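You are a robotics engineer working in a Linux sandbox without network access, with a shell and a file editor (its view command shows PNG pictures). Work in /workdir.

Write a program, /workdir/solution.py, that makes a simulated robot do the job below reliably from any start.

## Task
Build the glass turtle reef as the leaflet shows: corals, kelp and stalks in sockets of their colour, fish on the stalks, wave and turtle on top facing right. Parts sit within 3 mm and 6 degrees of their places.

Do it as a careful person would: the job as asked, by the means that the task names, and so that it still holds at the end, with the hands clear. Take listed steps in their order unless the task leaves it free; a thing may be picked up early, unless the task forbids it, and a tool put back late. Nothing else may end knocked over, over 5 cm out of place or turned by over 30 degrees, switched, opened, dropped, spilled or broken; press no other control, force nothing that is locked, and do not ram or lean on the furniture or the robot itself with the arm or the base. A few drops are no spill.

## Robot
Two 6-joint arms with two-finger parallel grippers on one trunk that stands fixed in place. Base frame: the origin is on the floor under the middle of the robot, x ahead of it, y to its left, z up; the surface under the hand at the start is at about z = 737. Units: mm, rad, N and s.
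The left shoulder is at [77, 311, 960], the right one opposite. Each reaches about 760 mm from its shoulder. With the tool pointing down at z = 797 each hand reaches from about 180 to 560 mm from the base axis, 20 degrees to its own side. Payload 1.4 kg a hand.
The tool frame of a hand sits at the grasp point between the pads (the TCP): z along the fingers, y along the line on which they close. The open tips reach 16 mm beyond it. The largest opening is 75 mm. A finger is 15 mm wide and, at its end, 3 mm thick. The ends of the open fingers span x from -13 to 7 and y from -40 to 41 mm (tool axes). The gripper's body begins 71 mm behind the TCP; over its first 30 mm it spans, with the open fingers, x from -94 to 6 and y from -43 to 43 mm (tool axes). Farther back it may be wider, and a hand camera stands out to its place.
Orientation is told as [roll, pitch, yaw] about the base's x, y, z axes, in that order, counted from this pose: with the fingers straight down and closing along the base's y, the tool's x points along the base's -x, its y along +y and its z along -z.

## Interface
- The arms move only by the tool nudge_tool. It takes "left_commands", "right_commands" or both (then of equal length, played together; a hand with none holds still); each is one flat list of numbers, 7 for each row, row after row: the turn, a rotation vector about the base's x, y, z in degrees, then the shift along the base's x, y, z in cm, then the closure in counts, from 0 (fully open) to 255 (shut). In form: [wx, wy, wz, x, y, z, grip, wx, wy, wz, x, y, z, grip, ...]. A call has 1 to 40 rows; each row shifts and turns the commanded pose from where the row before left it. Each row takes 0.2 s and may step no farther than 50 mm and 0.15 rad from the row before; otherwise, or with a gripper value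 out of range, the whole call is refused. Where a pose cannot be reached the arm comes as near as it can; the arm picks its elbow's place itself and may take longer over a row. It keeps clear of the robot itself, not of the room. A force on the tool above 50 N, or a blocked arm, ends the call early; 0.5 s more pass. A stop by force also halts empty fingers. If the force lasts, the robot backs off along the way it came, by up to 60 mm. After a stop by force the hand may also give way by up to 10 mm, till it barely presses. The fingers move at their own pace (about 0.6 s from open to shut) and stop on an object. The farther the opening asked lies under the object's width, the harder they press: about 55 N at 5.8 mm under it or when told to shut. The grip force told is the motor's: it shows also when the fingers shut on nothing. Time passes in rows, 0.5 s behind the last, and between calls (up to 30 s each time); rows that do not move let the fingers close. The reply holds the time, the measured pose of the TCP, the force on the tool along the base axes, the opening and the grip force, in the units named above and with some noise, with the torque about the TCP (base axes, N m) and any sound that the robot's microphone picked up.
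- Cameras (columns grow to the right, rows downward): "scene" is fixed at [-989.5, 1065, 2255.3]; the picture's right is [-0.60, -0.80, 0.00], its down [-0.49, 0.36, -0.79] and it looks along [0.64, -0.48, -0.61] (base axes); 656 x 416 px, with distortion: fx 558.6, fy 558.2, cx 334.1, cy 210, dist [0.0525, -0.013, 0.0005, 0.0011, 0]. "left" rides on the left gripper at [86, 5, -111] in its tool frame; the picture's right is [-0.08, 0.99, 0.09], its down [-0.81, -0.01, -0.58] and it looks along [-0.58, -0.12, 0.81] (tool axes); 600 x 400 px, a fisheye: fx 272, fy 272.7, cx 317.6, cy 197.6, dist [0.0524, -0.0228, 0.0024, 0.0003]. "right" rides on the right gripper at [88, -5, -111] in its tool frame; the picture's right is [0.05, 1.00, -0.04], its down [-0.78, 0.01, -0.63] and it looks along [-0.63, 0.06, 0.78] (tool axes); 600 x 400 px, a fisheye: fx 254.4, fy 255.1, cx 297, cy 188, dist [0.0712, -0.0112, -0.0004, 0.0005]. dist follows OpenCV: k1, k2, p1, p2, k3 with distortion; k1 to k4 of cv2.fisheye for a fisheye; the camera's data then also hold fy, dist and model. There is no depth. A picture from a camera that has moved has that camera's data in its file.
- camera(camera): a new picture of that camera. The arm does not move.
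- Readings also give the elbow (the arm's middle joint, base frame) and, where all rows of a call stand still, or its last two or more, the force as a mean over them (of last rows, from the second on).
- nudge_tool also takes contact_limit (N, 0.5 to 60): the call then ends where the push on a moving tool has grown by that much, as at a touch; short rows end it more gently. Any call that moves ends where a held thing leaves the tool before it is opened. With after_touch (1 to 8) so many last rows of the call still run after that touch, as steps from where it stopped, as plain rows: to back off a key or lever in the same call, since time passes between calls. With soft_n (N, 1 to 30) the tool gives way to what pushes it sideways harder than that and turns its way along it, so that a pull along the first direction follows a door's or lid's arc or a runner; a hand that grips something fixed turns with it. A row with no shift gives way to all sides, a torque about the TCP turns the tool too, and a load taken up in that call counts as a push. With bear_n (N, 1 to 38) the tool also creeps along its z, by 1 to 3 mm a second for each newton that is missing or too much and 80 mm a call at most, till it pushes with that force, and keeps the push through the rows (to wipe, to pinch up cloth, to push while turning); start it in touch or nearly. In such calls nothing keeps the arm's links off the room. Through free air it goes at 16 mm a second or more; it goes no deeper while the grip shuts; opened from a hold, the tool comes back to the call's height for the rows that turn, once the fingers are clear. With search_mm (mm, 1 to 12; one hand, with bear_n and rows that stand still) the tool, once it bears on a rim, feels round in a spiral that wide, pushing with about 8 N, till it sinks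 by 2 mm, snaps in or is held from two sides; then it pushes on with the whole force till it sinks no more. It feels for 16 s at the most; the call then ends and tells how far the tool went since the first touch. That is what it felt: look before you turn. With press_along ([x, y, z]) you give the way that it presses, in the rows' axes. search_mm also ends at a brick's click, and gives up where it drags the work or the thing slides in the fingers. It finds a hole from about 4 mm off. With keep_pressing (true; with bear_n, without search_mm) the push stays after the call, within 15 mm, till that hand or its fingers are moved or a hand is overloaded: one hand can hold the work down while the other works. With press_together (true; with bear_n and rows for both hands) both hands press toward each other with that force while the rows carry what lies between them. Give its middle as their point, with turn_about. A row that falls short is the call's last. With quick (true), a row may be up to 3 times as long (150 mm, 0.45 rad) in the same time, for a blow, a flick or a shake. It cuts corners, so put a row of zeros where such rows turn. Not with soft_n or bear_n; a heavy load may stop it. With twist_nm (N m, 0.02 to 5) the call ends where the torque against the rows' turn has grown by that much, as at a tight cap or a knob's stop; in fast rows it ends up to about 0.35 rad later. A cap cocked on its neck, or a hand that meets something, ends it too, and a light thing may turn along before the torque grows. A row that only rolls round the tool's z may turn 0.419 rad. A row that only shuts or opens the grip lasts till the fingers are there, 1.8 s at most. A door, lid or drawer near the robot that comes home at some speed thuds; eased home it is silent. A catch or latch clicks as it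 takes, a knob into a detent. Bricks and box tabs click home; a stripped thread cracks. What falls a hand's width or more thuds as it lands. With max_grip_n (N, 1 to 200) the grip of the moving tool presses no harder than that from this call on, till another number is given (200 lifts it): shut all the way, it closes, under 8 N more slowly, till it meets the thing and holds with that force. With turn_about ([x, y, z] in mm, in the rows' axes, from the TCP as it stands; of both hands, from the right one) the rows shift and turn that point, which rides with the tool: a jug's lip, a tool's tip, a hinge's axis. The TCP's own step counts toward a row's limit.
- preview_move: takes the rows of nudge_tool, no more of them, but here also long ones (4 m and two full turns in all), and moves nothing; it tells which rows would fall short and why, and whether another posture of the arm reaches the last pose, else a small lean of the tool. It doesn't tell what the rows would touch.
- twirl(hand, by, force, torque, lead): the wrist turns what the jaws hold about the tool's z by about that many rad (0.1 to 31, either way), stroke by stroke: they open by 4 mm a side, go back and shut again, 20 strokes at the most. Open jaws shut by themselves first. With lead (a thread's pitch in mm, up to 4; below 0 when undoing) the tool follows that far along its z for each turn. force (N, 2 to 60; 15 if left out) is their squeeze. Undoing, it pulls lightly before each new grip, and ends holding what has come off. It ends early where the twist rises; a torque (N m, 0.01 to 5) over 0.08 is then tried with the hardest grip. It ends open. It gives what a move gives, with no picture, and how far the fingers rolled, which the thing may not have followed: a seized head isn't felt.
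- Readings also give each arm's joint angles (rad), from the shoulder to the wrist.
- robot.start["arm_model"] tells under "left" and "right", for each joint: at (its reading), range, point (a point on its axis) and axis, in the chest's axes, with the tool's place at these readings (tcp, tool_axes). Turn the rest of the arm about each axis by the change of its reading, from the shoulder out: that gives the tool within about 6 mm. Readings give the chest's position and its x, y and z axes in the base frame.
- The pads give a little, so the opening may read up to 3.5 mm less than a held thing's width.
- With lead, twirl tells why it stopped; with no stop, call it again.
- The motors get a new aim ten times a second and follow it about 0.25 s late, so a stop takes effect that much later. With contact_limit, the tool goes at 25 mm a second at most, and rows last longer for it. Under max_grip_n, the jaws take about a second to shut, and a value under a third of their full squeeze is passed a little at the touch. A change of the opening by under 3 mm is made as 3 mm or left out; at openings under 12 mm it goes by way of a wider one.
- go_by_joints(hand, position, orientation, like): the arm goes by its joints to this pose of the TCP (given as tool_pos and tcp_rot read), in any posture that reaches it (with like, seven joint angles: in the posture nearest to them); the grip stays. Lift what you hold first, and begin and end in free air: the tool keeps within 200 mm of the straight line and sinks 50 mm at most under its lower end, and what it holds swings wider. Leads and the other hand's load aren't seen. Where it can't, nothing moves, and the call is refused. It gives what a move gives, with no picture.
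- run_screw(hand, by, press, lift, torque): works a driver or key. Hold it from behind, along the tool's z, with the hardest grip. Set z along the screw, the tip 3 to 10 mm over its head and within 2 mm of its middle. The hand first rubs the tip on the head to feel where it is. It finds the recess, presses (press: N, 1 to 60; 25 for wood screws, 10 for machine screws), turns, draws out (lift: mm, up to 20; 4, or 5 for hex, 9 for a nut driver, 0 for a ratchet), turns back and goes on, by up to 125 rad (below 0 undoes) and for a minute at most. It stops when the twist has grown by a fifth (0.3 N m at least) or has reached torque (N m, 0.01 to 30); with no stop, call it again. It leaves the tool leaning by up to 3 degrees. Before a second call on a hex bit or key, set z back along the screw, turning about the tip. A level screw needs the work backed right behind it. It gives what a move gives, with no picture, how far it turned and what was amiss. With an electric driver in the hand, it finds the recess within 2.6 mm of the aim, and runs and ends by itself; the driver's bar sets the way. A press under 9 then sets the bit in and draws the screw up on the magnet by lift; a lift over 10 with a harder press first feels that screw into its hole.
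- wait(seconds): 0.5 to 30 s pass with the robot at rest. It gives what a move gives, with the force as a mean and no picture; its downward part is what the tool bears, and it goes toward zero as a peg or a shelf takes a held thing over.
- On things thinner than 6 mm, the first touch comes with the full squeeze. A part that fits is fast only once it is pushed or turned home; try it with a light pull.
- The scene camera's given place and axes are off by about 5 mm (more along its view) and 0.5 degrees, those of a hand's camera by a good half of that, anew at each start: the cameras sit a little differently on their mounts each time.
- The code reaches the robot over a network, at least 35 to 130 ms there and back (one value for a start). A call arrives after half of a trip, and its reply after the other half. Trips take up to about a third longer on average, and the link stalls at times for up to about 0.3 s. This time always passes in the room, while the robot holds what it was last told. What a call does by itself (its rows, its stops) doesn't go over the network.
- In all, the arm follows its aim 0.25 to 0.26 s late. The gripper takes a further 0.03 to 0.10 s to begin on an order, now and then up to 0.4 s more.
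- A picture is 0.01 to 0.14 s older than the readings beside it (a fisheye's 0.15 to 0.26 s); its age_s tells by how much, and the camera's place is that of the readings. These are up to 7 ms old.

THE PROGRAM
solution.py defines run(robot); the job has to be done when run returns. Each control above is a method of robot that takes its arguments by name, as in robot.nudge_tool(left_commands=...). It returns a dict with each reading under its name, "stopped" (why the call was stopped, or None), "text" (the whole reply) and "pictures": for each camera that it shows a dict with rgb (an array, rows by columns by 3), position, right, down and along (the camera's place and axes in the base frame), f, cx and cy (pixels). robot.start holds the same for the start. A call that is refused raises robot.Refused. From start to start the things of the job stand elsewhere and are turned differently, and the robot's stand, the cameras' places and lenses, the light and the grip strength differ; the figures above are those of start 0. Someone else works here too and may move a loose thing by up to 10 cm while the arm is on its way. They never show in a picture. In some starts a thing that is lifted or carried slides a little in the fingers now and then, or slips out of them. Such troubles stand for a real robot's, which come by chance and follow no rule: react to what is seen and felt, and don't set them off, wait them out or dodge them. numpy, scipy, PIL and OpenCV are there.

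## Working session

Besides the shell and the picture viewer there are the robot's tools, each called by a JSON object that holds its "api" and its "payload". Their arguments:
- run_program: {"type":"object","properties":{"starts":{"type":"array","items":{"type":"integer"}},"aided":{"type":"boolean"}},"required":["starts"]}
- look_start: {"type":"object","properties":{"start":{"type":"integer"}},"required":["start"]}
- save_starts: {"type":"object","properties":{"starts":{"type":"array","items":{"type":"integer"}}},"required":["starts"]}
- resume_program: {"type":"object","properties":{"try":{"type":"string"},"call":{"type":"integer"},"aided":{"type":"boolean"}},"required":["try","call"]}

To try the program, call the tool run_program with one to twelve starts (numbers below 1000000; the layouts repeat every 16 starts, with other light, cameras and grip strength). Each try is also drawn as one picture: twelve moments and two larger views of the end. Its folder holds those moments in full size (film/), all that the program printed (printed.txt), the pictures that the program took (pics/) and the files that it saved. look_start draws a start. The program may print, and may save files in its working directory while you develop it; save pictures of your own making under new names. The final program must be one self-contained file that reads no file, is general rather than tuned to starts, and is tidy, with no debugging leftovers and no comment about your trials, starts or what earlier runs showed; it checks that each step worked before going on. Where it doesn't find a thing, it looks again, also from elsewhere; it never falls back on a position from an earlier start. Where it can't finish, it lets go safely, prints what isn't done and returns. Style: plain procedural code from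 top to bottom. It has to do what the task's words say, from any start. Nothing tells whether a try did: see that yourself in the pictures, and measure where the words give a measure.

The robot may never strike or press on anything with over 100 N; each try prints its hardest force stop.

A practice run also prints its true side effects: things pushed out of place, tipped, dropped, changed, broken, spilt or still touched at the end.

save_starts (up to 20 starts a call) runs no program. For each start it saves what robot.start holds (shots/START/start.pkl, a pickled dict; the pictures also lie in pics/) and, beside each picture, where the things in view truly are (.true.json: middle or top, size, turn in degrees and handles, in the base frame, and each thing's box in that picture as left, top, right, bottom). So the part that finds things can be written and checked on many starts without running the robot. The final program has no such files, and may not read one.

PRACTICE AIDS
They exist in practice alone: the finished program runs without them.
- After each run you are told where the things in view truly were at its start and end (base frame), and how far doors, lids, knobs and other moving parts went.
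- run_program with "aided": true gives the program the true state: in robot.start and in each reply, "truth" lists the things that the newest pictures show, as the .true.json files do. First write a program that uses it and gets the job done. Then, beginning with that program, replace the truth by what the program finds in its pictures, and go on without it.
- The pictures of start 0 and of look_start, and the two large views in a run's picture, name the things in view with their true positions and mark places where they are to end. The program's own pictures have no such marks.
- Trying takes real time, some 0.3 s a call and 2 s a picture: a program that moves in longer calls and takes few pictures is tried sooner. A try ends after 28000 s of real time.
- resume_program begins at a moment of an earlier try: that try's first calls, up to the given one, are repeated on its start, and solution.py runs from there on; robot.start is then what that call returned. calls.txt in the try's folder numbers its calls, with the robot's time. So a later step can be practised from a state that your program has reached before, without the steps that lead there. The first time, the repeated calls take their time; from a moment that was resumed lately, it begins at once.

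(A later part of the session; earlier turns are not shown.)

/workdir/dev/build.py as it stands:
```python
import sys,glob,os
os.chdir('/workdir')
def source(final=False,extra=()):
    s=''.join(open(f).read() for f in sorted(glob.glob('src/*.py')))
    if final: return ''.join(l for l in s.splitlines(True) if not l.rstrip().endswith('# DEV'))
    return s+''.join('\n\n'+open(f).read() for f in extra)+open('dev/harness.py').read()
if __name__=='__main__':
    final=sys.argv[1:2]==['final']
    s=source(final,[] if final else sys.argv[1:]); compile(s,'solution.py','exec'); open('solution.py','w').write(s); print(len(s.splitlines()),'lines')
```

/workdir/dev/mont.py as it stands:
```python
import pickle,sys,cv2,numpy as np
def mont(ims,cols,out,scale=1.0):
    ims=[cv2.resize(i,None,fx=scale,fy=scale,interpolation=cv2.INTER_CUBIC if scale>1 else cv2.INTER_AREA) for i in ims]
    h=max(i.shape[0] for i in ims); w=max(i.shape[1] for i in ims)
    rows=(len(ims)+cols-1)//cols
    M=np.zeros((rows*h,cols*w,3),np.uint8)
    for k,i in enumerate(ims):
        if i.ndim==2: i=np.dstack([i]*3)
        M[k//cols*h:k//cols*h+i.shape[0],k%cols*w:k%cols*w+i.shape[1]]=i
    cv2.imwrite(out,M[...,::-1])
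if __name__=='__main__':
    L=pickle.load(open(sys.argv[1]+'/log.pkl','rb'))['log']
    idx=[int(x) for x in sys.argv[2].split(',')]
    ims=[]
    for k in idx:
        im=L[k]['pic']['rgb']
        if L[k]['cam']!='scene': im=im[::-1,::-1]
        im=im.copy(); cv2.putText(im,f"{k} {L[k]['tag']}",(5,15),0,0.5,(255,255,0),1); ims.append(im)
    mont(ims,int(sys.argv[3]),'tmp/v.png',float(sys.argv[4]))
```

View /workdir/tmp/m.png

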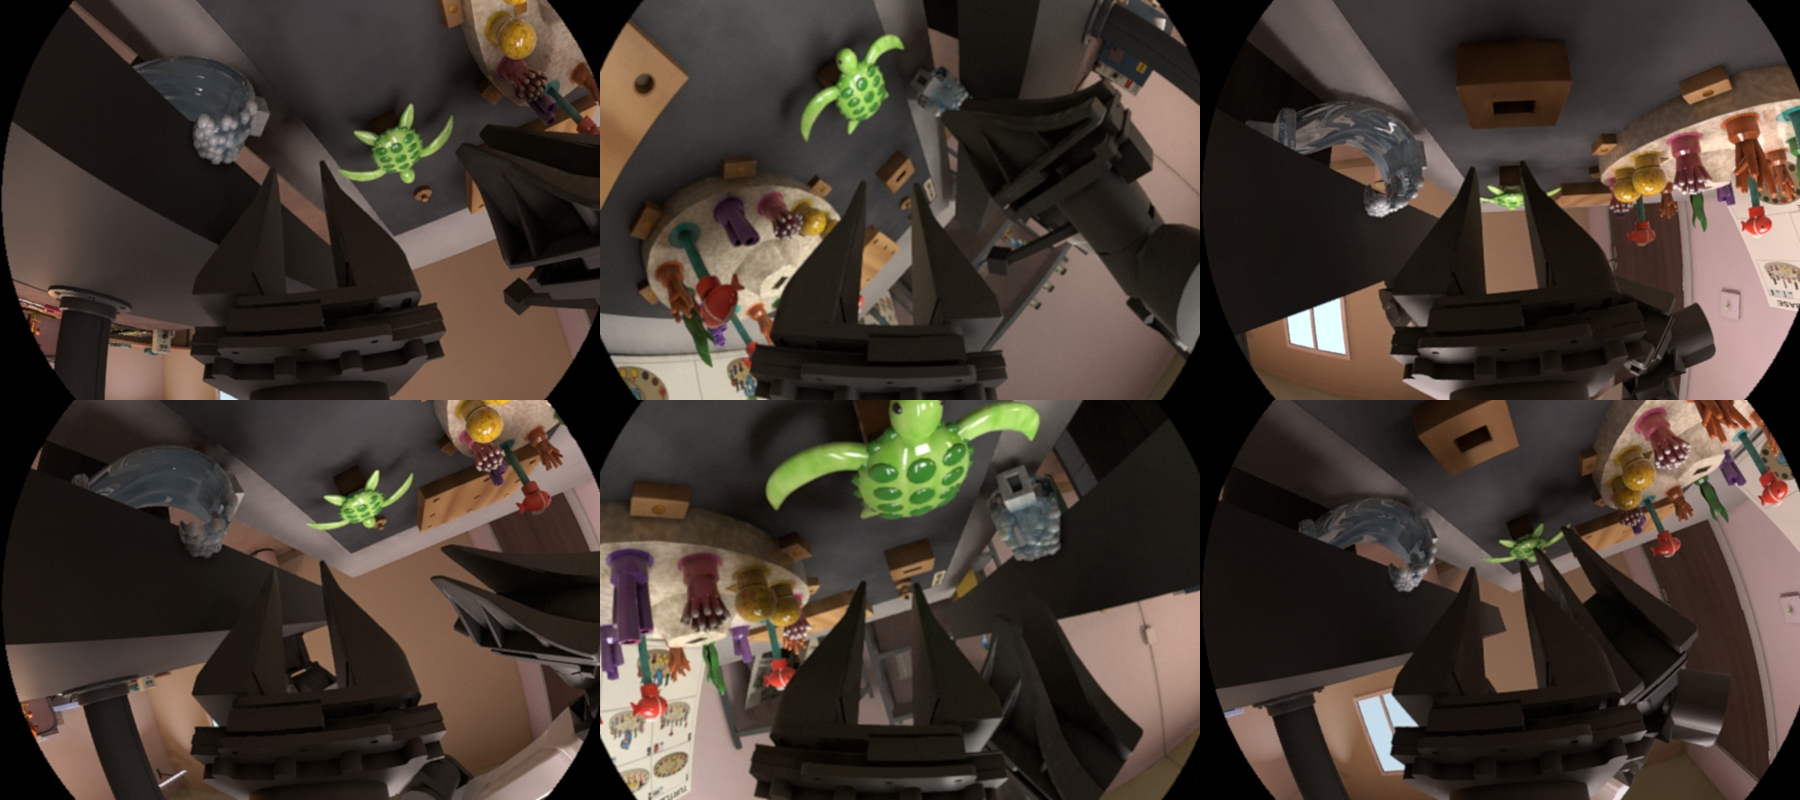

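{"api": "run_program", "payload": {"starts": [221,205,237,253,269,285,301,317]}}

```text
start 221: the program ran to its end; ended at 180 s after 76 calls; force stops 0; side effects: none; picture: runs/037_start221/film.png
truly, at the start (base frame, mm): brain coral middle [365.0, -241.0, 786.0], turned 16.0 degrees; anemone middle [461.0, 211.0, 788.0], turned -102.0 degrees; tube sponge middle [326.0, 199.0, 790.0], turned -4.0 degrees; fish stalk middle [432.0, -235.0, 796.0], turned 166.0 degrees; staghorn coral middle [452.0, 314.0, 791.0], turned 12.0 degrees; kelp frond middle [394.0, 205.0, 802.0], turned -112.0 degrees; tube sponge middle [317.0, 302.0, 790.0], turned -28.0 degrees; fish stalk middle [423.0, -132.0, 796.0], turned 137.0 degrees; staghorn coral middle [384.0, 308.0, 791.0], turned -119.0 degrees; kelp frond middle [491.0, -127.0, 802.0], turned 5.0 degrees; tube sponge middle [428.0, -184.0, 790.0], turned -70.0 degrees; fish stalk middle [332.0, -132.0, 794.0], turned 82.0 degrees; staghorn coral middle [500.0, -229.0, 791.0], turned 108.0 degrees; anemone middle [389.0, 256.0, 788.0], turned 138.0 degrees; brain coral middle [321.0, 251.0, 786.0], turned -156.0 degrees; little fish middle [246.0, 283.0, 782.0], turned -85.0 degrees
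truly, at the end (base frame, mm): brain coral middle [365.0, -241.0, 786.0], turned 16.0 degrees; anemone middle [461.0, 211.0, 788.0], turned -102.0 degrees; tube sponge middle [326.0, 199.0, 790.0], turned -4.0 degrees; fish stalk middle [432.0, -235.0, 796.0], turned 166.0 degrees; staghorn coral middle [452.0, 314.0, 791.0], turned 12.0 degrees; kelp frond middle [394.0, 205.0, 802.0], turned -112.0 degrees; tube sponge middle [317.0, 302.0, 790.0], turned -28.0 degrees; fish stalk middle [423.0, -132.0, 796.0], turned 137.0 degrees; staghorn coral middle [384.0, 308.0, 791.0], turned -119.0 degrees; kelp frond middle [491.0, -127.0, 802.0], turned 5.0 degrees; tube sponge middle [428.0, -184.0, 790.0], turned -70.0 degrees; fish stalk middle [332.0, -132.0, 794.0], turned 82.0 degrees; staghorn coral middle [500.0, -229.0, 791.0], turned 108.0 degrees; anemone middle [389.0, 256.0, 788.0], turned 138.0 degrees; brain coral middle [321.0, 251.0, 786.0], turned -156.0 degrees; little fish middle [246.0, 283.0, 782.0], turned -85.0 degrees

start 205: the program ran to its end; ended at 307 s after 145 calls; force stops 0; side effects: none; picture: runs/037_start205/film.png
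truly, at the start (base frame, mm): brain coral middle [365.0, -241.0, 786.0], turned 16.0 degrees; anemone middle [461.0, 211.0, 788.0], turned -102.0 degrees; tube sponge middle [326.0, 199.0, 790.0], turned -4.0 degrees; fish stalk middle [432.0, -235.0, 796.0], turned 166.0 degrees; staghorn coral middle [452.0, 314.0, 791.0], turned 12.0 degrees; kelp frond middle [394.0, 205.0, 802.0], turned -112.0 degrees; tube sponge middle [317.0, 302.0, 790.0], turned -28.0 degrees; fish stalk middle [423.0, -132.0, 796.0], turned 137.0 degrees; staghorn coral middle [384.0, 308.0, 791.0], turned -119.0 degrees; kelp frond middle [491.0, -127.0, 802.0], turned 5.0 degrees; tube sponge middle [428.0, -184.0, 790.0], turned -70.0 degrees; fish stalk middle [332.0, -132.0, 794.0], turned 82.0 degrees; staghorn coral middle [500.0, -229.0, 791.0], turned 108.0 degrees; anemone middle [389.0, 256.0, 788.0], turned 138.0 degrees; brain coral middle [321.0, 251.0, 786.0], turned -156.0 degrees; little fish middle [246.0, 283.0, 782.0], turned -85.0 degrees
truly, at the end (base frame, mm): brain coral middle [365.0, -241.0, 786.0], turned 16.0 degrees; anemone middle [461.0, 211.0, 788.0], turned -102.0 degrees; tube sponge middle [326.0, 199.0, 790.0], turned -4.0 degrees; fish stalk middle [432.0, -235.0, 796.0], turned 166.0 degrees; staghorn coral middle [452.0, 314.0, 791.0], turned 12.0 degrees; kelp frond middle [394.0, 205.0, 802.0], turned -112.0 degrees; tube sponge middle [317.0, 302.0, 790.0], turned -28.0 degrees; fish stalk middle [423.0, -132.0, 796.0], turned 137.0 degrees; staghorn coral middle [385.0, 308.0, 791.0], turned -119.0 degrees; kelp frond middle [491.0, -127.0, 802.0], turned 5.0 degrees; tube sponge middle [428.0, -184.0, 790.0], turned -70.0 degrees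; fish stalk middle [332.0, -132.0, 794.0], turned 82.0 degrees; staghorn coral middle [500.0, -229.0, 791.0], turned 108.0 degrees; anemone middle [389.0, 256.0, 788.0], turned 138.0 degrees; brain coral middle [321.0, 251.0, 786.0], turned -156.0 degrees; little fish middle [246.0, 283.0, 782.0], turned -85.0 degrees

start 237: the program ran to its end; ended at 416 s after 198 calls; force stops 0; side effects: none; picture: runs/037_start237/film.png
truly, at the start (base frame, mm): brain coral middle [365.0, -241.0, 786.0], turned 16.0 degrees; anemone middle [461.0, 211.0, 788.0], turned -102.0 degrees; tube sponge middle [326.0, 199.0, 790.0], turned -4.0 degrees; fish stalk middle [432.0, -235.0, 796.0], turned 166.0 degrees; staghorn coral middle [452.0, 314.0, 791.0], turned 12.0 degrees; kelp frond middle [394.0, 205.0, 802.0], turned -112.0 degrees; tube sponge middle [317.0, 302.0, 790.0], turned -28.0 degrees; fish stalk middle [423.0, -132.0, 796.0], turned 137.0 degrees; staghorn coral middle [384.0, 308.0, 791.0], turned -119.0 degrees; kelp frond middle [491.0, -127.0, 802.0], turned 5.0 degrees; tube sponge middle [428.0, -184.0, 790.0], turned -70.0 degrees; fish stalk middle [332.0, -132.0, 794.0], turned 82.0 degrees; staghorn coral middle [500.0, -229.0, 791.0], turned 108.0 degrees; anemone middle [389.0, 256.0, 788.0], turned 138.0 degrees; brain coral middle [321.0, 251.0, 786.0], turned -156.0 degrees; little fish middle [246.0, 283.0, 782.0], turned -85.0 degrees
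truly, at the end (base frame, mm): brain coral middle [365.0, -241.0, 786.0], turned 16.0 degrees; anemone middle [461.0, 211.0, 788.0], turned -102.0 degrees; tube sponge middle [326.0, 199.0, 790.0], turned -4.0 degrees; fish stalk middle [432.0, -235.0, 796.0], turned 166.0 degrees; staghorn coral middle [452.0, 314.0, 791.0], turned 12.0 degrees; kelp frond middle [394.0, 205.0, 802.0], turned -112.0 degrees; tube sponge middle [317.0, 302.0, 790.0], turned -28.0 degrees; fish stalk middle [423.0, -132.0, 796.0], turned 137.0 degrees; staghorn coral middle [385.0, 308.0, 791.0], turned -119.0 degrees; kelp frond middle [491.0, -127.0, 802.0], turned 5.0 degrees; tube sponge middle [428.0, -184.0, 790.0], turned -70.0 degrees; fish stalk middle [332.0, -132.0, 794.0], turned 82.0 degrees; staghorn coral middle [500.0, -229.0, 791.0], turned 108.0 degrees; anemone middle [389.0, 257.0, 788.0], turned 138.0 degrees; brain coral middle [322.0, 251.0, 786.0], turned -156.0 degrees; little fish middle [246.0, 283.0, 782.0], turned -85.0 degrees

start 253: the program ran to its end; ended at 168 s after 72 calls; force stops 0; side effects: none; picture: runs/037_start253/film.png
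truly, at the start (base frame, mm): brain coral middle [365.0, -241.0, 786.0], turned 16.0 degrees; anemone middle [461.0, 211.0, 788.0], turned -102.0 degrees; tube sponge middle [326.0, 199.0, 790.0], turned -4.0 degrees; fish stalk middle [432.0, -235.0, 796.0], turned 166.0 degrees; staghorn coral middle [452.0, 314.0, 791.0], turned 12.0 degrees; kelp frond middle [394.0, 205.0, 802.0], turned -112.0 degrees; tube sponge middle [317.0, 302.0, 790.0], turned -28.0 degrees; fish stalk middle [423.0, -132.0, 796.0], turned 137.0 degrees; staghorn coral middle [384.0, 308.0, 791.0], turned -119.0 degrees; kelp frond middle [491.0, -127.0, 802.0], turned 5.0 degrees; tube sponge middle [428.0, -184.0, 790.0], turned -70.0 degrees; fish stalk middle [332.0, -132.0, 794.0], turned 82.0 degrees; staghorn coral middle [500.0, -229.0, 791.0], turned 108.0 degrees; anemone middle [389.0, 256.0, 788.0], turned 138.0 degrees; brain coral middle [321.0, 251.0, 786.0], turned -156.0 degrees; little fish middle [246.0, 283.0, 782.0], turned -85.0 degrees
truly, at the end (base frame, mm): brain coral middle [365.0, -241.0, 786.0], turned 16.0 degrees; anemone middle [461.0, 211.0, 788.0], turned -102.0 degrees; tube sponge middle [326.0, 199.0, 790.0], turned -4.0 degrees; fish stalk middle [432.0, -235.0, 796.0], turned 166.0 degrees; staghorn coral middle [452.0, 314.0, 791.0], turned 12.0 degrees; kelp frond middle [394.0, 205.0, 802.0], turned -112.0 degrees; tube sponge middle [317.0, 302.0, 790.0], turned -28.0 degrees; fish stalk middle [423.0, -132.0, 796.0], turned 137.0 degrees; staghorn coral middle [384.0, 308.0, 791.0], turned -119.0 degrees; kelp frond middle [491.0, -127.0, 802.0], turned 5.0 degrees; tube sponge middle [428.0, -184.0, 790.0], turned -70.0 degrees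; fish stalk middle [332.0, -132.0, 794.0], turned 82.0 degrees; staghorn coral middle [500.0, -229.0, 791.0], turned 108.0 degrees; anemone middle [389.0, 256.0, 788.0], turned 138.0 degrees; brain coral middle [321.0, 251.0, 786.0], turned -156.0 degrees; little fish middle [246.0, 283.0, 782.0], turned -85.0 degrees

start 269: the program ran to its end; ended at 396 s after 204 calls; force stops 0; side effects: none; picture: runs/037_start269/film.png
truly, at the start (base frame, mm): brain coral middle [365.0, -241.0, 786.0], turned 16.0 degrees; anemone middle [461.0, 211.0, 788.0], turned -102.0 degrees; tube sponge middle [326.0, 199.0, 790.0], turned -4.0 degrees; fish stalk middle [432.0, -235.0, 796.0], turned 166.0 degrees; staghorn coral middle [452.0, 314.0, 791.0], turned 12.0 degrees; kelp frond middle [394.0, 205.0, 802.0], turned -112.0 degrees; tube sponge middle [317.0, 302.0, 790.0], turned -28.0 degrees; fish stalk middle [423.0, -132.0, 796.0], turned 137.0 degrees; staghorn coral middle [384.0, 308.0, 791.0], turned -119.0 degrees; kelp frond middle [491.0, -127.0, 802.0], turned 5.0 degrees; tube sponge middle [428.0, -184.0, 790.0], turned -70.0 degrees; fish stalk middle [332.0, -132.0, 794.0], turned 82.0 degrees; staghorn coral middle [500.0, -229.0, 791.0], turned 108.0 degrees; anemone middle [389.0, 256.0, 788.0], turned 138.0 degrees; brain coral middle [321.0, 251.0, 786.0], turned -156.0 degrees; little fish middle [246.0, 283.0, 782.0], turned -85.0 degrees
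truly, at the end (base frame, mm): brain coral middle [369.0, -241.0, 786.0], turned 15.0 degrees; anemone middle [470.0, 210.0, 788.0], turned -103.0 degrees; tube sponge middle [335.0, 200.0, 790.0], turned -4.0 degrees; fish stalk middle [436.0, -235.0, 796.0], turned 165.0 degrees; staghorn coral middle [462.0, 313.0, 791.0], turned 12.0 degrees; kelp frond middle [402.0, 205.0, 802.0], turned -113.0 degrees; tube sponge middle [327.0, 302.0, 790.0], turned -29.0 degrees; fish stalk middle [429.0, -133.0, 796.0], turned 136.0 degrees; staghorn coral middle [394.0, 307.0, 791.0], turned -120.0 degrees; kelp frond middle [496.0, -128.0, 802.0], turned 4.0 degrees; tube sponge middle [432.0, -185.0, 790.0], turned -71.0 degrees; fish stalk middle [337.0, -131.0, 794.0], turned 81.0 degrees; staghorn coral middle [504.0, -230.0, 791.0], turned 107.0 degrees; anemone middle [398.0, 256.0, 788.0], turned 138.0 degrees; brain coral middle [331.0, 251.0, 786.0], turned -157.0 degrees; little fish middle [255.0, 284.0, 782.0], turned -86.0 degrees

start 285: the program ran to its end; ended at 468 s after 224 calls; force stops 0; side effects: none; picture: runs/037_start285/film.png
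truly, at the start (base frame, mm): brain coral middle [365.0, -241.0, 786.0], turned 16.0 degrees; anemone middle [461.0, 211.0, 788.0], turned -102.0 degrees; tube sponge middle [326.0, 199.0, 790.0], turned -4.0 degrees; fish stalk middle [432.0, -235.0, 796.0], turned 166.0 degrees; staghorn coral middle [452.0, 314.0, 791.0], turned 12.0 degrees; kelp frond middle [394.0, 205.0, 802.0], turned -112.0 degrees; tube sponge middle [317.0, 302.0, 790.0], turned -28.0 degrees; fish stalk middle [423.0, -132.0, 796.0], turned 137.0 degrees; staghorn coral middle [384.0, 308.0, 791.0], turned -119.0 degrees; kelp frond middle [491.0, -127.0, 802.0], turned 5.0 degrees; tube sponge middle [428.0, -184.0, 790.0], turned -70.0 degrees; fish stalk middle [332.0, -132.0, 794.0], turned 82.0 degrees; staghorn coral middle [500.0, -229.0, 791.0], turned 108.0 degrees; anemone middle [389.0, 256.0, 788.0], turned 138.0 degrees; brain coral middle [321.0, 251.0, 786.0], turned -156.0 degrees; little fish middle [246.0, 283.0, 782.0], turned -85.0 degrees
truly, at the end (base frame, mm): brain coral middle [365.0, -241.0, 786.0], turned 16.0 degrees; anemone middle [461.0, 211.0, 788.0], turned -102.0 degrees; tube sponge middle [326.0, 199.0, 790.0], turned -4.0 degrees; fish stalk middle [432.0, -235.0, 796.0], turned 166.0 degrees; kelp frond middle [394.0, 205.0, 802.0], turned -112.0 degrees; tube sponge middle [317.0, 302.0, 790.0], turned -28.0 degrees; fish stalk middle [423.0, -132.0, 796.0], turned 137.0 degrees; tube sponge middle [428.0, -184.0, 790.0], turned -70.0 degrees; fish stalk middle [332.0, -132.0, 794.0], turned 82.0 degrees; staghorn coral middle [500.0, -229.0, 791.0], turned 108.0 degrees; brain coral middle [322.0, 251.0, 786.0], turned -156.0 degrees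; little fish middle [246.0, 283.0, 782.0], turned -85.0 degrees; little fish middle [252.0, 210.0, 782.0], turned -84.0 degrees; little fish middle [285.0, -166.0, 782.0], turned -85.0 degrees; breaking wave middle [414.0, 28.0, 844.0], turned -85.0 degrees; luminous sea turtle middle [414.0, 29.0, 904.0], turned -86.0 degrees

start 301: the program ran to its end; ended at 341 s after 159 calls; force stops 0; side effects: none; picture: runs/037_start301/film.png
truly, at the start (base frame, mm): brain coral middle [365.0, -241.0, 786.0], turned 16.0 degrees; anemone middle [461.0, 211.0, 788.0], turned -102.0 degrees; tube sponge middle [326.0, 199.0, 790.0], turned -4.0 degrees; fish stalk middle [432.0, -235.0, 796.0], turned 166.0 degrees; staghorn coral middle [452.0, 314.0, 791.0], turned 12.0 degrees; kelp frond middle [394.0, 205.0, 802.0], turned -112.0 degrees; tube sponge middle [317.0, 302.0, 790.0], turned -28.0 degrees; fish stalk middle [423.0, -132.0, 796.0], turned 137.0 degrees; staghorn coral middle [384.0, 308.0, 791.0], turned -119.0 degrees; kelp frond middle [491.0, -127.0, 802.0], turned 5.0 degrees; tube sponge middle [428.0, -184.0, 790.0], turned -70.0 degrees; fish stalk middle [332.0, -132.0, 794.0], turned 82.0 degrees; staghorn coral middle [500.0, -229.0, 791.0], turned 108.0 degrees; anemone middle [389.0, 256.0, 788.0], turned 138.0 degrees; brain coral middle [321.0, 251.0, 786.0], turned -156.0 degrees; little fish middle [246.0, 283.0, 782.0], turned -85.0 degrees
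truly, at the end (base frame, mm): brain coral middle [365.0, -241.0, 786.0], turned 16.0 degrees; anemone middle [461.0, 211.0, 788.0], turned -102.0 degrees; tube sponge middle [326.0, 199.0, 790.0], turned -4.0 degrees; fish stalk middle [432.0, -235.0, 796.0], turned 166.0 degrees; staghorn coral middle [452.0, 314.0, 791.0], turned 12.0 degrees; kelp frond middle [394.0, 205.0, 802.0], turned -112.0 degrees; tube sponge middle [317.0, 302.0, 790.0], turned -28.0 degrees; fish stalk middle [423.0, -132.0, 796.0], turned 137.0 degrees; staghorn coral middle [384.0, 308.0, 791.0], turned -119.0 degrees; kelp frond middle [491.0, -127.0, 802.0], turned 5.0 degrees; tube sponge middle [428.0, -184.0, 790.0], turned -70.0 degrees; fish stalk middle [332.0, -132.0, 794.0], turned 82.0 degrees; staghorn coral middle [500.0, -229.0, 791.0], turned 108.0 degrees; anemone middle [389.0, 256.0, 788.0], turned 138.0 degrees; brain coral middle [321.0, 251.0, 786.0], turned -156.0 degrees; little fish middle [246.0, 283.0, 782.0], turned -85.0 degrees

start 317: the program ran to its end; ended at 318 s after 154 calls; force stops 0; side effects: none; picture: runs/037_start317/film.png
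truly, at the start (base frame, mm): brain coral middle [365.0, -241.0, 786.0], turned 16.0 degrees; anemone middle [461.0, 211.0, 788.0], turned -102.0 degrees; tube sponge middle [326.0, 199.0, 790.0], turned -4.0 degrees; fish stalk middle [432.0, -235.0, 796.0], turned 166.0 degrees; staghorn coral middle [452.0, 314.0, 791.0], turned 12.0 degrees; kelp frond middle [394.0, 205.0, 802.0], turned -112.0 degrees; tube sponge middle [317.0, 302.0, 790.0], turned -28.0 degrees; fish stalk middle [423.0, -132.0, 796.0], turned 137.0 degrees; staghorn coral middle [384.0, 308.0, 791.0], turned -119.0 degrees; kelp frond middle [491.0, -127.0, 802.0], turned 5.0 degrees; tube sponge middle [428.0, -184.0, 790.0], turned -70.0 degrees; fish stalk middle [332.0, -132.0, 794.0], turned 82.0 degrees; staghorn coral middle [500.0, -229.0, 791.0], turned 108.0 degrees; anemone middle [389.0, 256.0, 788.0], turned 138.0 degrees; brain coral middle [321.0, 251.0, 786.0], turned -156.0 degrees; little fish middle [246.0, 283.0, 782.0], turned -85.0 degrees
truly, at the end (base frame, mm): brain coral middle [365.0, -241.0, 786.0], turned 16.0 degrees; anemone middle [461.0, 211.0, 788.0], turned -102.0 degrees; tube sponge middle [326.0, 199.0, 790.0], turned -4.0 degrees; fish stalk middle [432.0, -235.0, 796.0], turned 166.0 degrees; staghorn coral middle [452.0, 314.0, 791.0], turned 12.0 degrees; kelp frond middle [394.0, 205.0, 802.0], turned -112.0 degrees; tube sponge middle [317.0, 302.0, 790.0], turned -28.0 degrees; kelp frond middle [491.0, -127.0, 802.0], turned 5.0 degrees; tube sponge middle [428.0, -184.0, 790.0], turned -70.0 degrees; fish stalk middle [332.0, -132.0, 794.0], turned 82.0 degrees; staghorn coral middle [500.0, -229.0, 791.0], turned 108.0 degrees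; little fish middle [246.0, 283.0, 782.0], turned -85.0 degrees; little fish middle [252.0, 210.0, 782.0], turned -84.0 degrees; little fish middle [285.0, -166.0, 782.0], turned -85.0 degrees; breaking wave middle [414.0, 28.0, 844.0], turned -85.0 degrees; luminous sea turtle middle [414.0, 29.0, 904.0], turned -86.0 degrees
```

```bash
cd /workdir && ls && dev/st runs/037_*
```

```text
dev
pics
runs
shots
solution.py
src
start0
tmp
037_start205 18wave@0:SSSTHrHTrH1 .  real 518 s cpu 73 s
037_start221 18wave@0:SSIS(I)x4=FAIL  real 278 s cpu 71 s
037_start237 18wave@0:(X)x4SSScSSTXDSXSII=FAIL  real 882 s cpu 99 s
037_start253 18wave@0:SSISISIISI=FAIL  real 267 s cpu 76 s
037_start269 18wave@0:(X)x4SSSrTHHTH1 19turt@133:TH1TH1  real 1250 s cpu 82 s
037_start285 18wave@0:SSSTXDSSTXDSSTHHTH1 19turt@185:TrrH1  real 832 s cpu 111 s
037_start301 18wave@0:SSSTXHrHTH1 .  real 597 s cpu 70 s
037_start317 18wave@0:SSSTHHTH1 .  real 618 s cpu 69 s
```

```bash
cd /workdir && dev/nt 037_start221; dev/nt 037_start253; cat dev/x_wave.py; cat dev/lib.py; wc -l src/*
```

```text
[34] hues 0.50 {'red': (7, 0.61), 'orange': (22, 0.68), 'yellow': (45, 0.71), 'green': (100, 0.52), 'teal': (158, 0.35), 'purple': (294, 0.42), 'pink'
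[34] peg anemone 10 0.76
[34] peg anemone 15 0.73
[34] peg brain 0 0.78
[34] peg brain 4 0.72
[34] peg staghorn 17 0.83
[34] peg staghorn 11 0.76
[34] peg staghorn 12 0.72
[34] peg sponge 5 0.80
[34] peg sponge 3 0.74
[34] peg sponge 7 0.55
[34] peg stalk 6 0.76
[34] peg stalk 8 0.75
[34] peg stalk 2 -1.42
[34] peg kelp 9 0.87
[34] peg kelp 14 0.82
[34] home turtle 0.90 [-149.05  -72.2     7.12]
[34] search wave [-230.65   28.2    15.25] share 0.71 [-276.05   93.9    23.52] up [ 0.48 -0.86 -0.19] x [ 0.19 -0.11  0.98]
[34] home fish 0.85 [-139.28  255.66    8.03]
[34] home fish 0.85 [-139.31  183.14    8.17]
[34] home fish 0.86 [-139.52 -192.85    7.86]
[34] search stalk [ -90.69 -158.52   43.41] share 0.90 [ -89.86 -160.27    0.42] up [-0.01  0.01  1.  ] x [ 0.56  0.83 -0.  ]
[34] PLAN 18 wave inf [-276.05   93.9    23.52] None
[43] CONFIRM wave 3 share 0.71 [-0.29  0.2   0.86 -0.87 -1.88  0.29]
[43] search wave [-233.6    36.75    6.85] share 0.68 [-279.74   90.52   22.31] up [ 0.52 -0.84 -0.17] x [ 0.2  -0.08  0.98]
[43] PLAN 18 wave inf [-276.92   92.02   23.81] None
[43] ODD wave 56 0 inf 48
[52] CONFIRM wave 3 share 0.80 [ 0.5  -1.54 -0.71  0.3   0.97 -0.59]
[52] PLAN 18 wave inf [-276.62   92.99   23.23] None
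[52] ODD wave 83 0 inf 24
[62] CONFIRM wave 3 share 0.76 [-0.42  1.6   0.66 -1.3  -0.6   0.38]
[62] PLAN 18 wave inf [-277.92   92.38   23.61] None
[62] ODD wave 66 0 inf 48
[72] CONFIRM wave 3 share 0.78 [ 0.65 -1.42 -0.87  1.02  0.94 -0.01]
[72] PLAN 18 wave inf [-276.9    93.32   23.59] None
[72] ODD wave 88 0 inf 47
[72] STEP 18 False
[76] real 278 s cpu 71 s
[32] hues 0.58 {'red': (3, 0.61), 'orange': (18, 0.67), 'yellow': (43, 0.76), 'green': (100, 0.52), 'teal': (158, 0.35), 'purple': (294, 0.42), 'pink'
[32] peg anemone 10 0.83
[32] peg anemone 15 0.72
[32] peg brain 0 0.81
[32] peg brain 4 0.63
[32] peg staghorn 17 0.84
[32] peg staghorn 11 0.84
[32] peg staghorn 12 0.69
[32] peg sponge 7 0.87
[32] peg sponge 3 0.79
[32] peg sponge 5 0.73
[32] peg stalk 6 0.76
[32] peg stalk 8 0.65
[32] peg stalk 2 -1.42
[32] peg kelp 14 0.80
[32] peg kelp 9 0.79
[32] home turtle 0.90 [-149.44  -72.41    7.03]
[32] search wave [-228.3    30.25   12.93] share 0.66 [-271.43   93.09   21.44] up [ 0.44 -0.89 -0.13] x [-0.89 -0.45  0.02]
[32] home fish 0.88 [-139.63  256.26    8.15]
[32] home fish 0.85 [-139.83  183.69    8.13]
[32] home fish 0.93 [-139.77 -193.71    7.86]
[32] search stalk [ -91.03 -159.61   40.14] share 0.96 [ -90.45 -160.5     0.31] up [-0.01  0.    1.  ] x [-0.82  0.57 -0.01]
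[32] PLAN 18 wave inf [-271.43   93.09   21.44] None
[41] CONFIRM wave 3 share 0.56 [-1.22  0.23  1.8  -1.56 -0.43 -0.35]
[41] search wave [-226.7    37.3    12.06] share 0.68 [-273.38   92.66   19.57] up [ 0.43 -0.89 -0.14] x [ 0.17 -0.08  0.98]
[41] PLAN 18 wave inf [-273.38   92.66   19.57] None
[41] ODD wave 77 0 inf 25
[50] CONFIRM wave 3 share 0.71 [-0.18  0.46 -0.62  0.89 -0.09  0.07]
[50] search wave [-224.6    32.35   15.64] share 0.58 [-270.72   93.27   24.12] up [ 0.42 -0.89 -0.18] x [ 0.13 -0.14  0.98]
[50] PLAN 18 wave inf [-272.49   92.58   19.64] None
[50] ODD wave 52 0 inf 48
[59] CONFIRM wave 3 share 0.76 [-0.7   0.59  1.11 -1.19 -0.28 -0.2 ]
[59] PLAN 18 wave inf [-273.68   92.29   19.44] None
[59] ODD wave 64 0 inf 32
[68] CONFIRM wave 3 share 0.67 [ 0.99 -0.23 -0.39  0.58  0.48  1.22]
[68] search wave [-232.     22.45   18.77] share 0.63 [-271.05   93.53   24.11] up [ 0.41 -0.89 -0.18] x [ 0.18 -0.12  0.98]
[68] PLAN 18 wave inf [-273.1    92.78   20.66] None
[68] ODD wave 52 0 inf 16
[68] STEP 18 False
[72] real 267 s cpu 76 s
_LIMIT=1300
def run(robot):
    begin(robot)
    views = look_round(find_board())
    learn_colours(views)
    find_things(views)
    JOB["things"] += [dict(kind=STEPS[k][0], pose=sunk(dict(kind=STEPS[k][0]), entry_of(k)), hand=None, spot=None, goal=k, vague=False, misses=0) for k in range(18)]
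    build_in(18) and build_in(19)
    for hand in HANDS:
        park(hand)
import sys,glob,pickle,cv2,json,os,numpy as np
sys.path.insert(0,'/workdir/dev'); os.chdir('/workdir')
from mont import mont
import build
exec(build.source(False,[]).replace('_run = run','_run = globals().get("run")'),globals())
note=lambda *a:0
wrap=lambda a:(a+np.pi)%(2*np.pi)-np.pi
def load(run):
    """views of a run with their rgb"""
    if not os.path.isdir(str(run)): run=sorted(glob.glob(f'runs/*_start{run}/rec.pkl'))[-1][:-8]
    R=pickle.load(open(run+'/rec.pkl','rb'))
    f=[x for x in sorted(glob.glob(run+'/pics/*.png'),key=lambda s:int(os.path.basename(s).split('_')[0])) if '/000_' not in x]
    cams=[i for i,c in enumerate(R['calls']) if c[0]=='camera']
    for v in R['views']:
        v['file']=f[cams.index(v['n']-1)]
    return R
def label(im,t):
    im=np.ascontiguousarray(im); cv2.putText(im,str(t),(3,12),0,0.45,(255,255,0),1); return im
def plane(v,origin,ex,ey,half,res):
    """picture of the plane origin+ex*u+ey*w (u right, w up), true mm"""
    hx,hy=(half,half) if np.isscalar(half) else half
    u,w=np.meshgrid(np.arange(-hx,hx,1/res),np.arange(hy,-hy,-1/res))
    P=np.asarray(origin,float)+u[...,None]*np.asarray(ex,float)+w[...,None]*np.asarray(ey,float)
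    px=project(v,apply(inverse(v['camera']),P)).astype(np.float32)
    return cv2.remap(v.get('show',v['rgb']),px,None,cv2.INTER_CUBIC)
def top(v,origin,half,res): return plane(v,origin,(0,-1,0),(1,0,0),half,res)
def facing(v,p):
    d=unit(np.asarray(p,float)-v['camera'][:3,3]); ex=unit(np.cross(d,EZ)); return ex,np.cross(ex,d)
def crop(v,p,half,res): return plane(v,p,*facing(v,p),half,res)
def grid(im,res,step=10):
    im=im.copy(); h,w=im.shape[:2]
    for k in range(-40,41):
        for j in range(-40,41):
            cv2.circle(im,(int(w/2+k*step*res),int(h/2+j*step*res)),2 if k==j==0 else 1,(255,0,0) if k*j==0 else (255,255,0),-1)
    return im
def sight(v):
    rows, columns = np.indices(v["rgb"].shape[:2])
    hidden = (np.hypot(columns - v["cx"], rows - v["cy"]) > 1.1 * v["f"]).astype(np.uint8)
    hulls = hand_hulls(v['gap']) + [box_corners((-80, -36, -150), (-8, 36, -80))]
    return 1 - cv2.dilate(paint(hidden, v, [apply(inverse(v['seat']), hull) for hull in hulls]), np.ones((3, 3)))
NAME={'brain coral':'brain','anemone':'anemone','tube sponge':'sponge','fish stalk':'stalk','staghorn coral':'staghorn','kelp frond':'kelp','little fish':'fish'}
def truth(start):
    """true things of a layout in board mm: (kind, middle, size, yaw)"""
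    k=start%16; k=21 if k==5 else k
    x,y,a,s=json.load(open('dev/boards.json'))[str(k)]
    T={}
    for f in glob.glob(f'shots/{k}/pics/*.true.json'):
        d=json.load(open(f)); d=d['things'] if isinstance(d,dict) else d
        for t in d:
            if t['name'] in NAME: T[tuple(t['centre'])]=t
    z0=np.median([t['centre'][2] for t in T.values() if t['name']=='tube sponge'])-27.7*s
    return [(NAME[t['name']],turn(-EZ*a)@(np.array(t['centre'])-(x,y,z0)),t) for t in T.values()],s
class FakeRobot:
    def __init__(s,start): s.start=start
def ready(v):
    if 'rgb' in v: return v
    v['rgb']=cv2.imread(v['file'])[...,::-1].copy()
    v['image']=v['rgb'].astype(np.float32); v['sight']=sight(v)*past_platform(v)
    v.setdefault('other',dict(tool=pose(None,(0,0,3000)),gap=0)); balance(v)
    v['show']=np.clip(v['image'],0,255).astype(np.uint8); return v
def restore(run,keep=False):
    """state as at the end of a run; the survey's views are ready and rescaled to the final size"""
    R=load(run); V=R['views']
    if R.get('parent'): V=load('runs/'+R['parent'])['views']
    begin(FakeRobot(R['start'])); JOB['fit']=R['fit']; JOB['things']=[]
    for v in V[:14]:
        v['camera'][:3,3]*=size()/v['size']; ready(v)
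    if keep: learn_colours([v for v in V[:12] if v['located']]); JOB['things']=R['things']
    return R
def overlay(v,things,p,half,res,colour=(255,255,255)):
    im=crop(v,p,half,res); ex,ey=facing(v,p); c=v['camera'][:3,3]; d=unit(np.asarray(p)-c); h,w=im.shape[:2]
    for t in things:
        if t['pose'] is None: continue
        old=[q['weight'] for q in SHAPES[t['kind']]]
        for q in SHAPES[t['kind']]: q['weight']=1
        P=apply(t['pose'],outline(v,t,t['pose'])[:,:3])-c
        for q,o in zip(SHAPES[t['kind']],old): q['weight']=o
        P=P*(((p-c)@d)/(P@d))[:,None]+c-p
        for q in P: cv2.circle(im,(int((w/2+q@ex*res)*4),int((h/2-q@ey*res)*4)),3,colour,-1,shift=2)
    if things and os.environ.get('E'):
        P=EDGES[:,:3]*size()-c; P=P*(((p-c)@d)/(P@d))[:,None]+c-p
        for q in P[abs(P).max(1)<500]: cv2.circle(im,(int((w/2+q@ex*res)*4),int((h/2-q@ey*res)*4)),3,(0,255,0),-1,shift=2)
    return im
def best_views(V,p,n,r=15):
    sc=[sample(v['sight'].astype(np.float32),project(v,apply(inverse(v['camera']),np.array(p)+box_corners((-r,-r,-r),(r,r,r))))).mean()**3/np.linalg.norm(v['camera'][:3,3]-p) for v in V]
    return np.argsort(sc)[::-1][:n]
COUNT=dict(anemone=2,brain=2,staghorn=3,sponge=3,stalk=3,kelp=2,fish=3,wave=1,turtle=1)
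PAINT=dict(red=(255,0,0),orange=(255,140,0),yellow=(255,255,0),green=(0,200,0),teal=(0,220,220),purple=(150,50,255),pink=(255,130,200),glass=(60,100,255))
def classes(v):
    im=cv2.GaussianBlur(v['image'],(0,0),.7)
    return dict(v,show=np.clip(sum(likeness(im,c)[...,None]*np.array(p) for c,p in PAINT.items()),0,255).astype(np.uint8))
def at(run,call):
    """state at a checkpoint"""
    resume(FakeRobot(None),run,call)
   174 src/a_geom.py
    68 src/b_kit.py
   129 src/b_parts.py
   125 src/c_state.py
   206 src/d_see.py
   434 src/e_find.py
    88 src/f_move.py
   242 src/g_plan.py
   102 src/h_survey.py
   205 src/i_grip.py
   293 src/j_handle.py
   161 src/z_run.py
  2227 total
```

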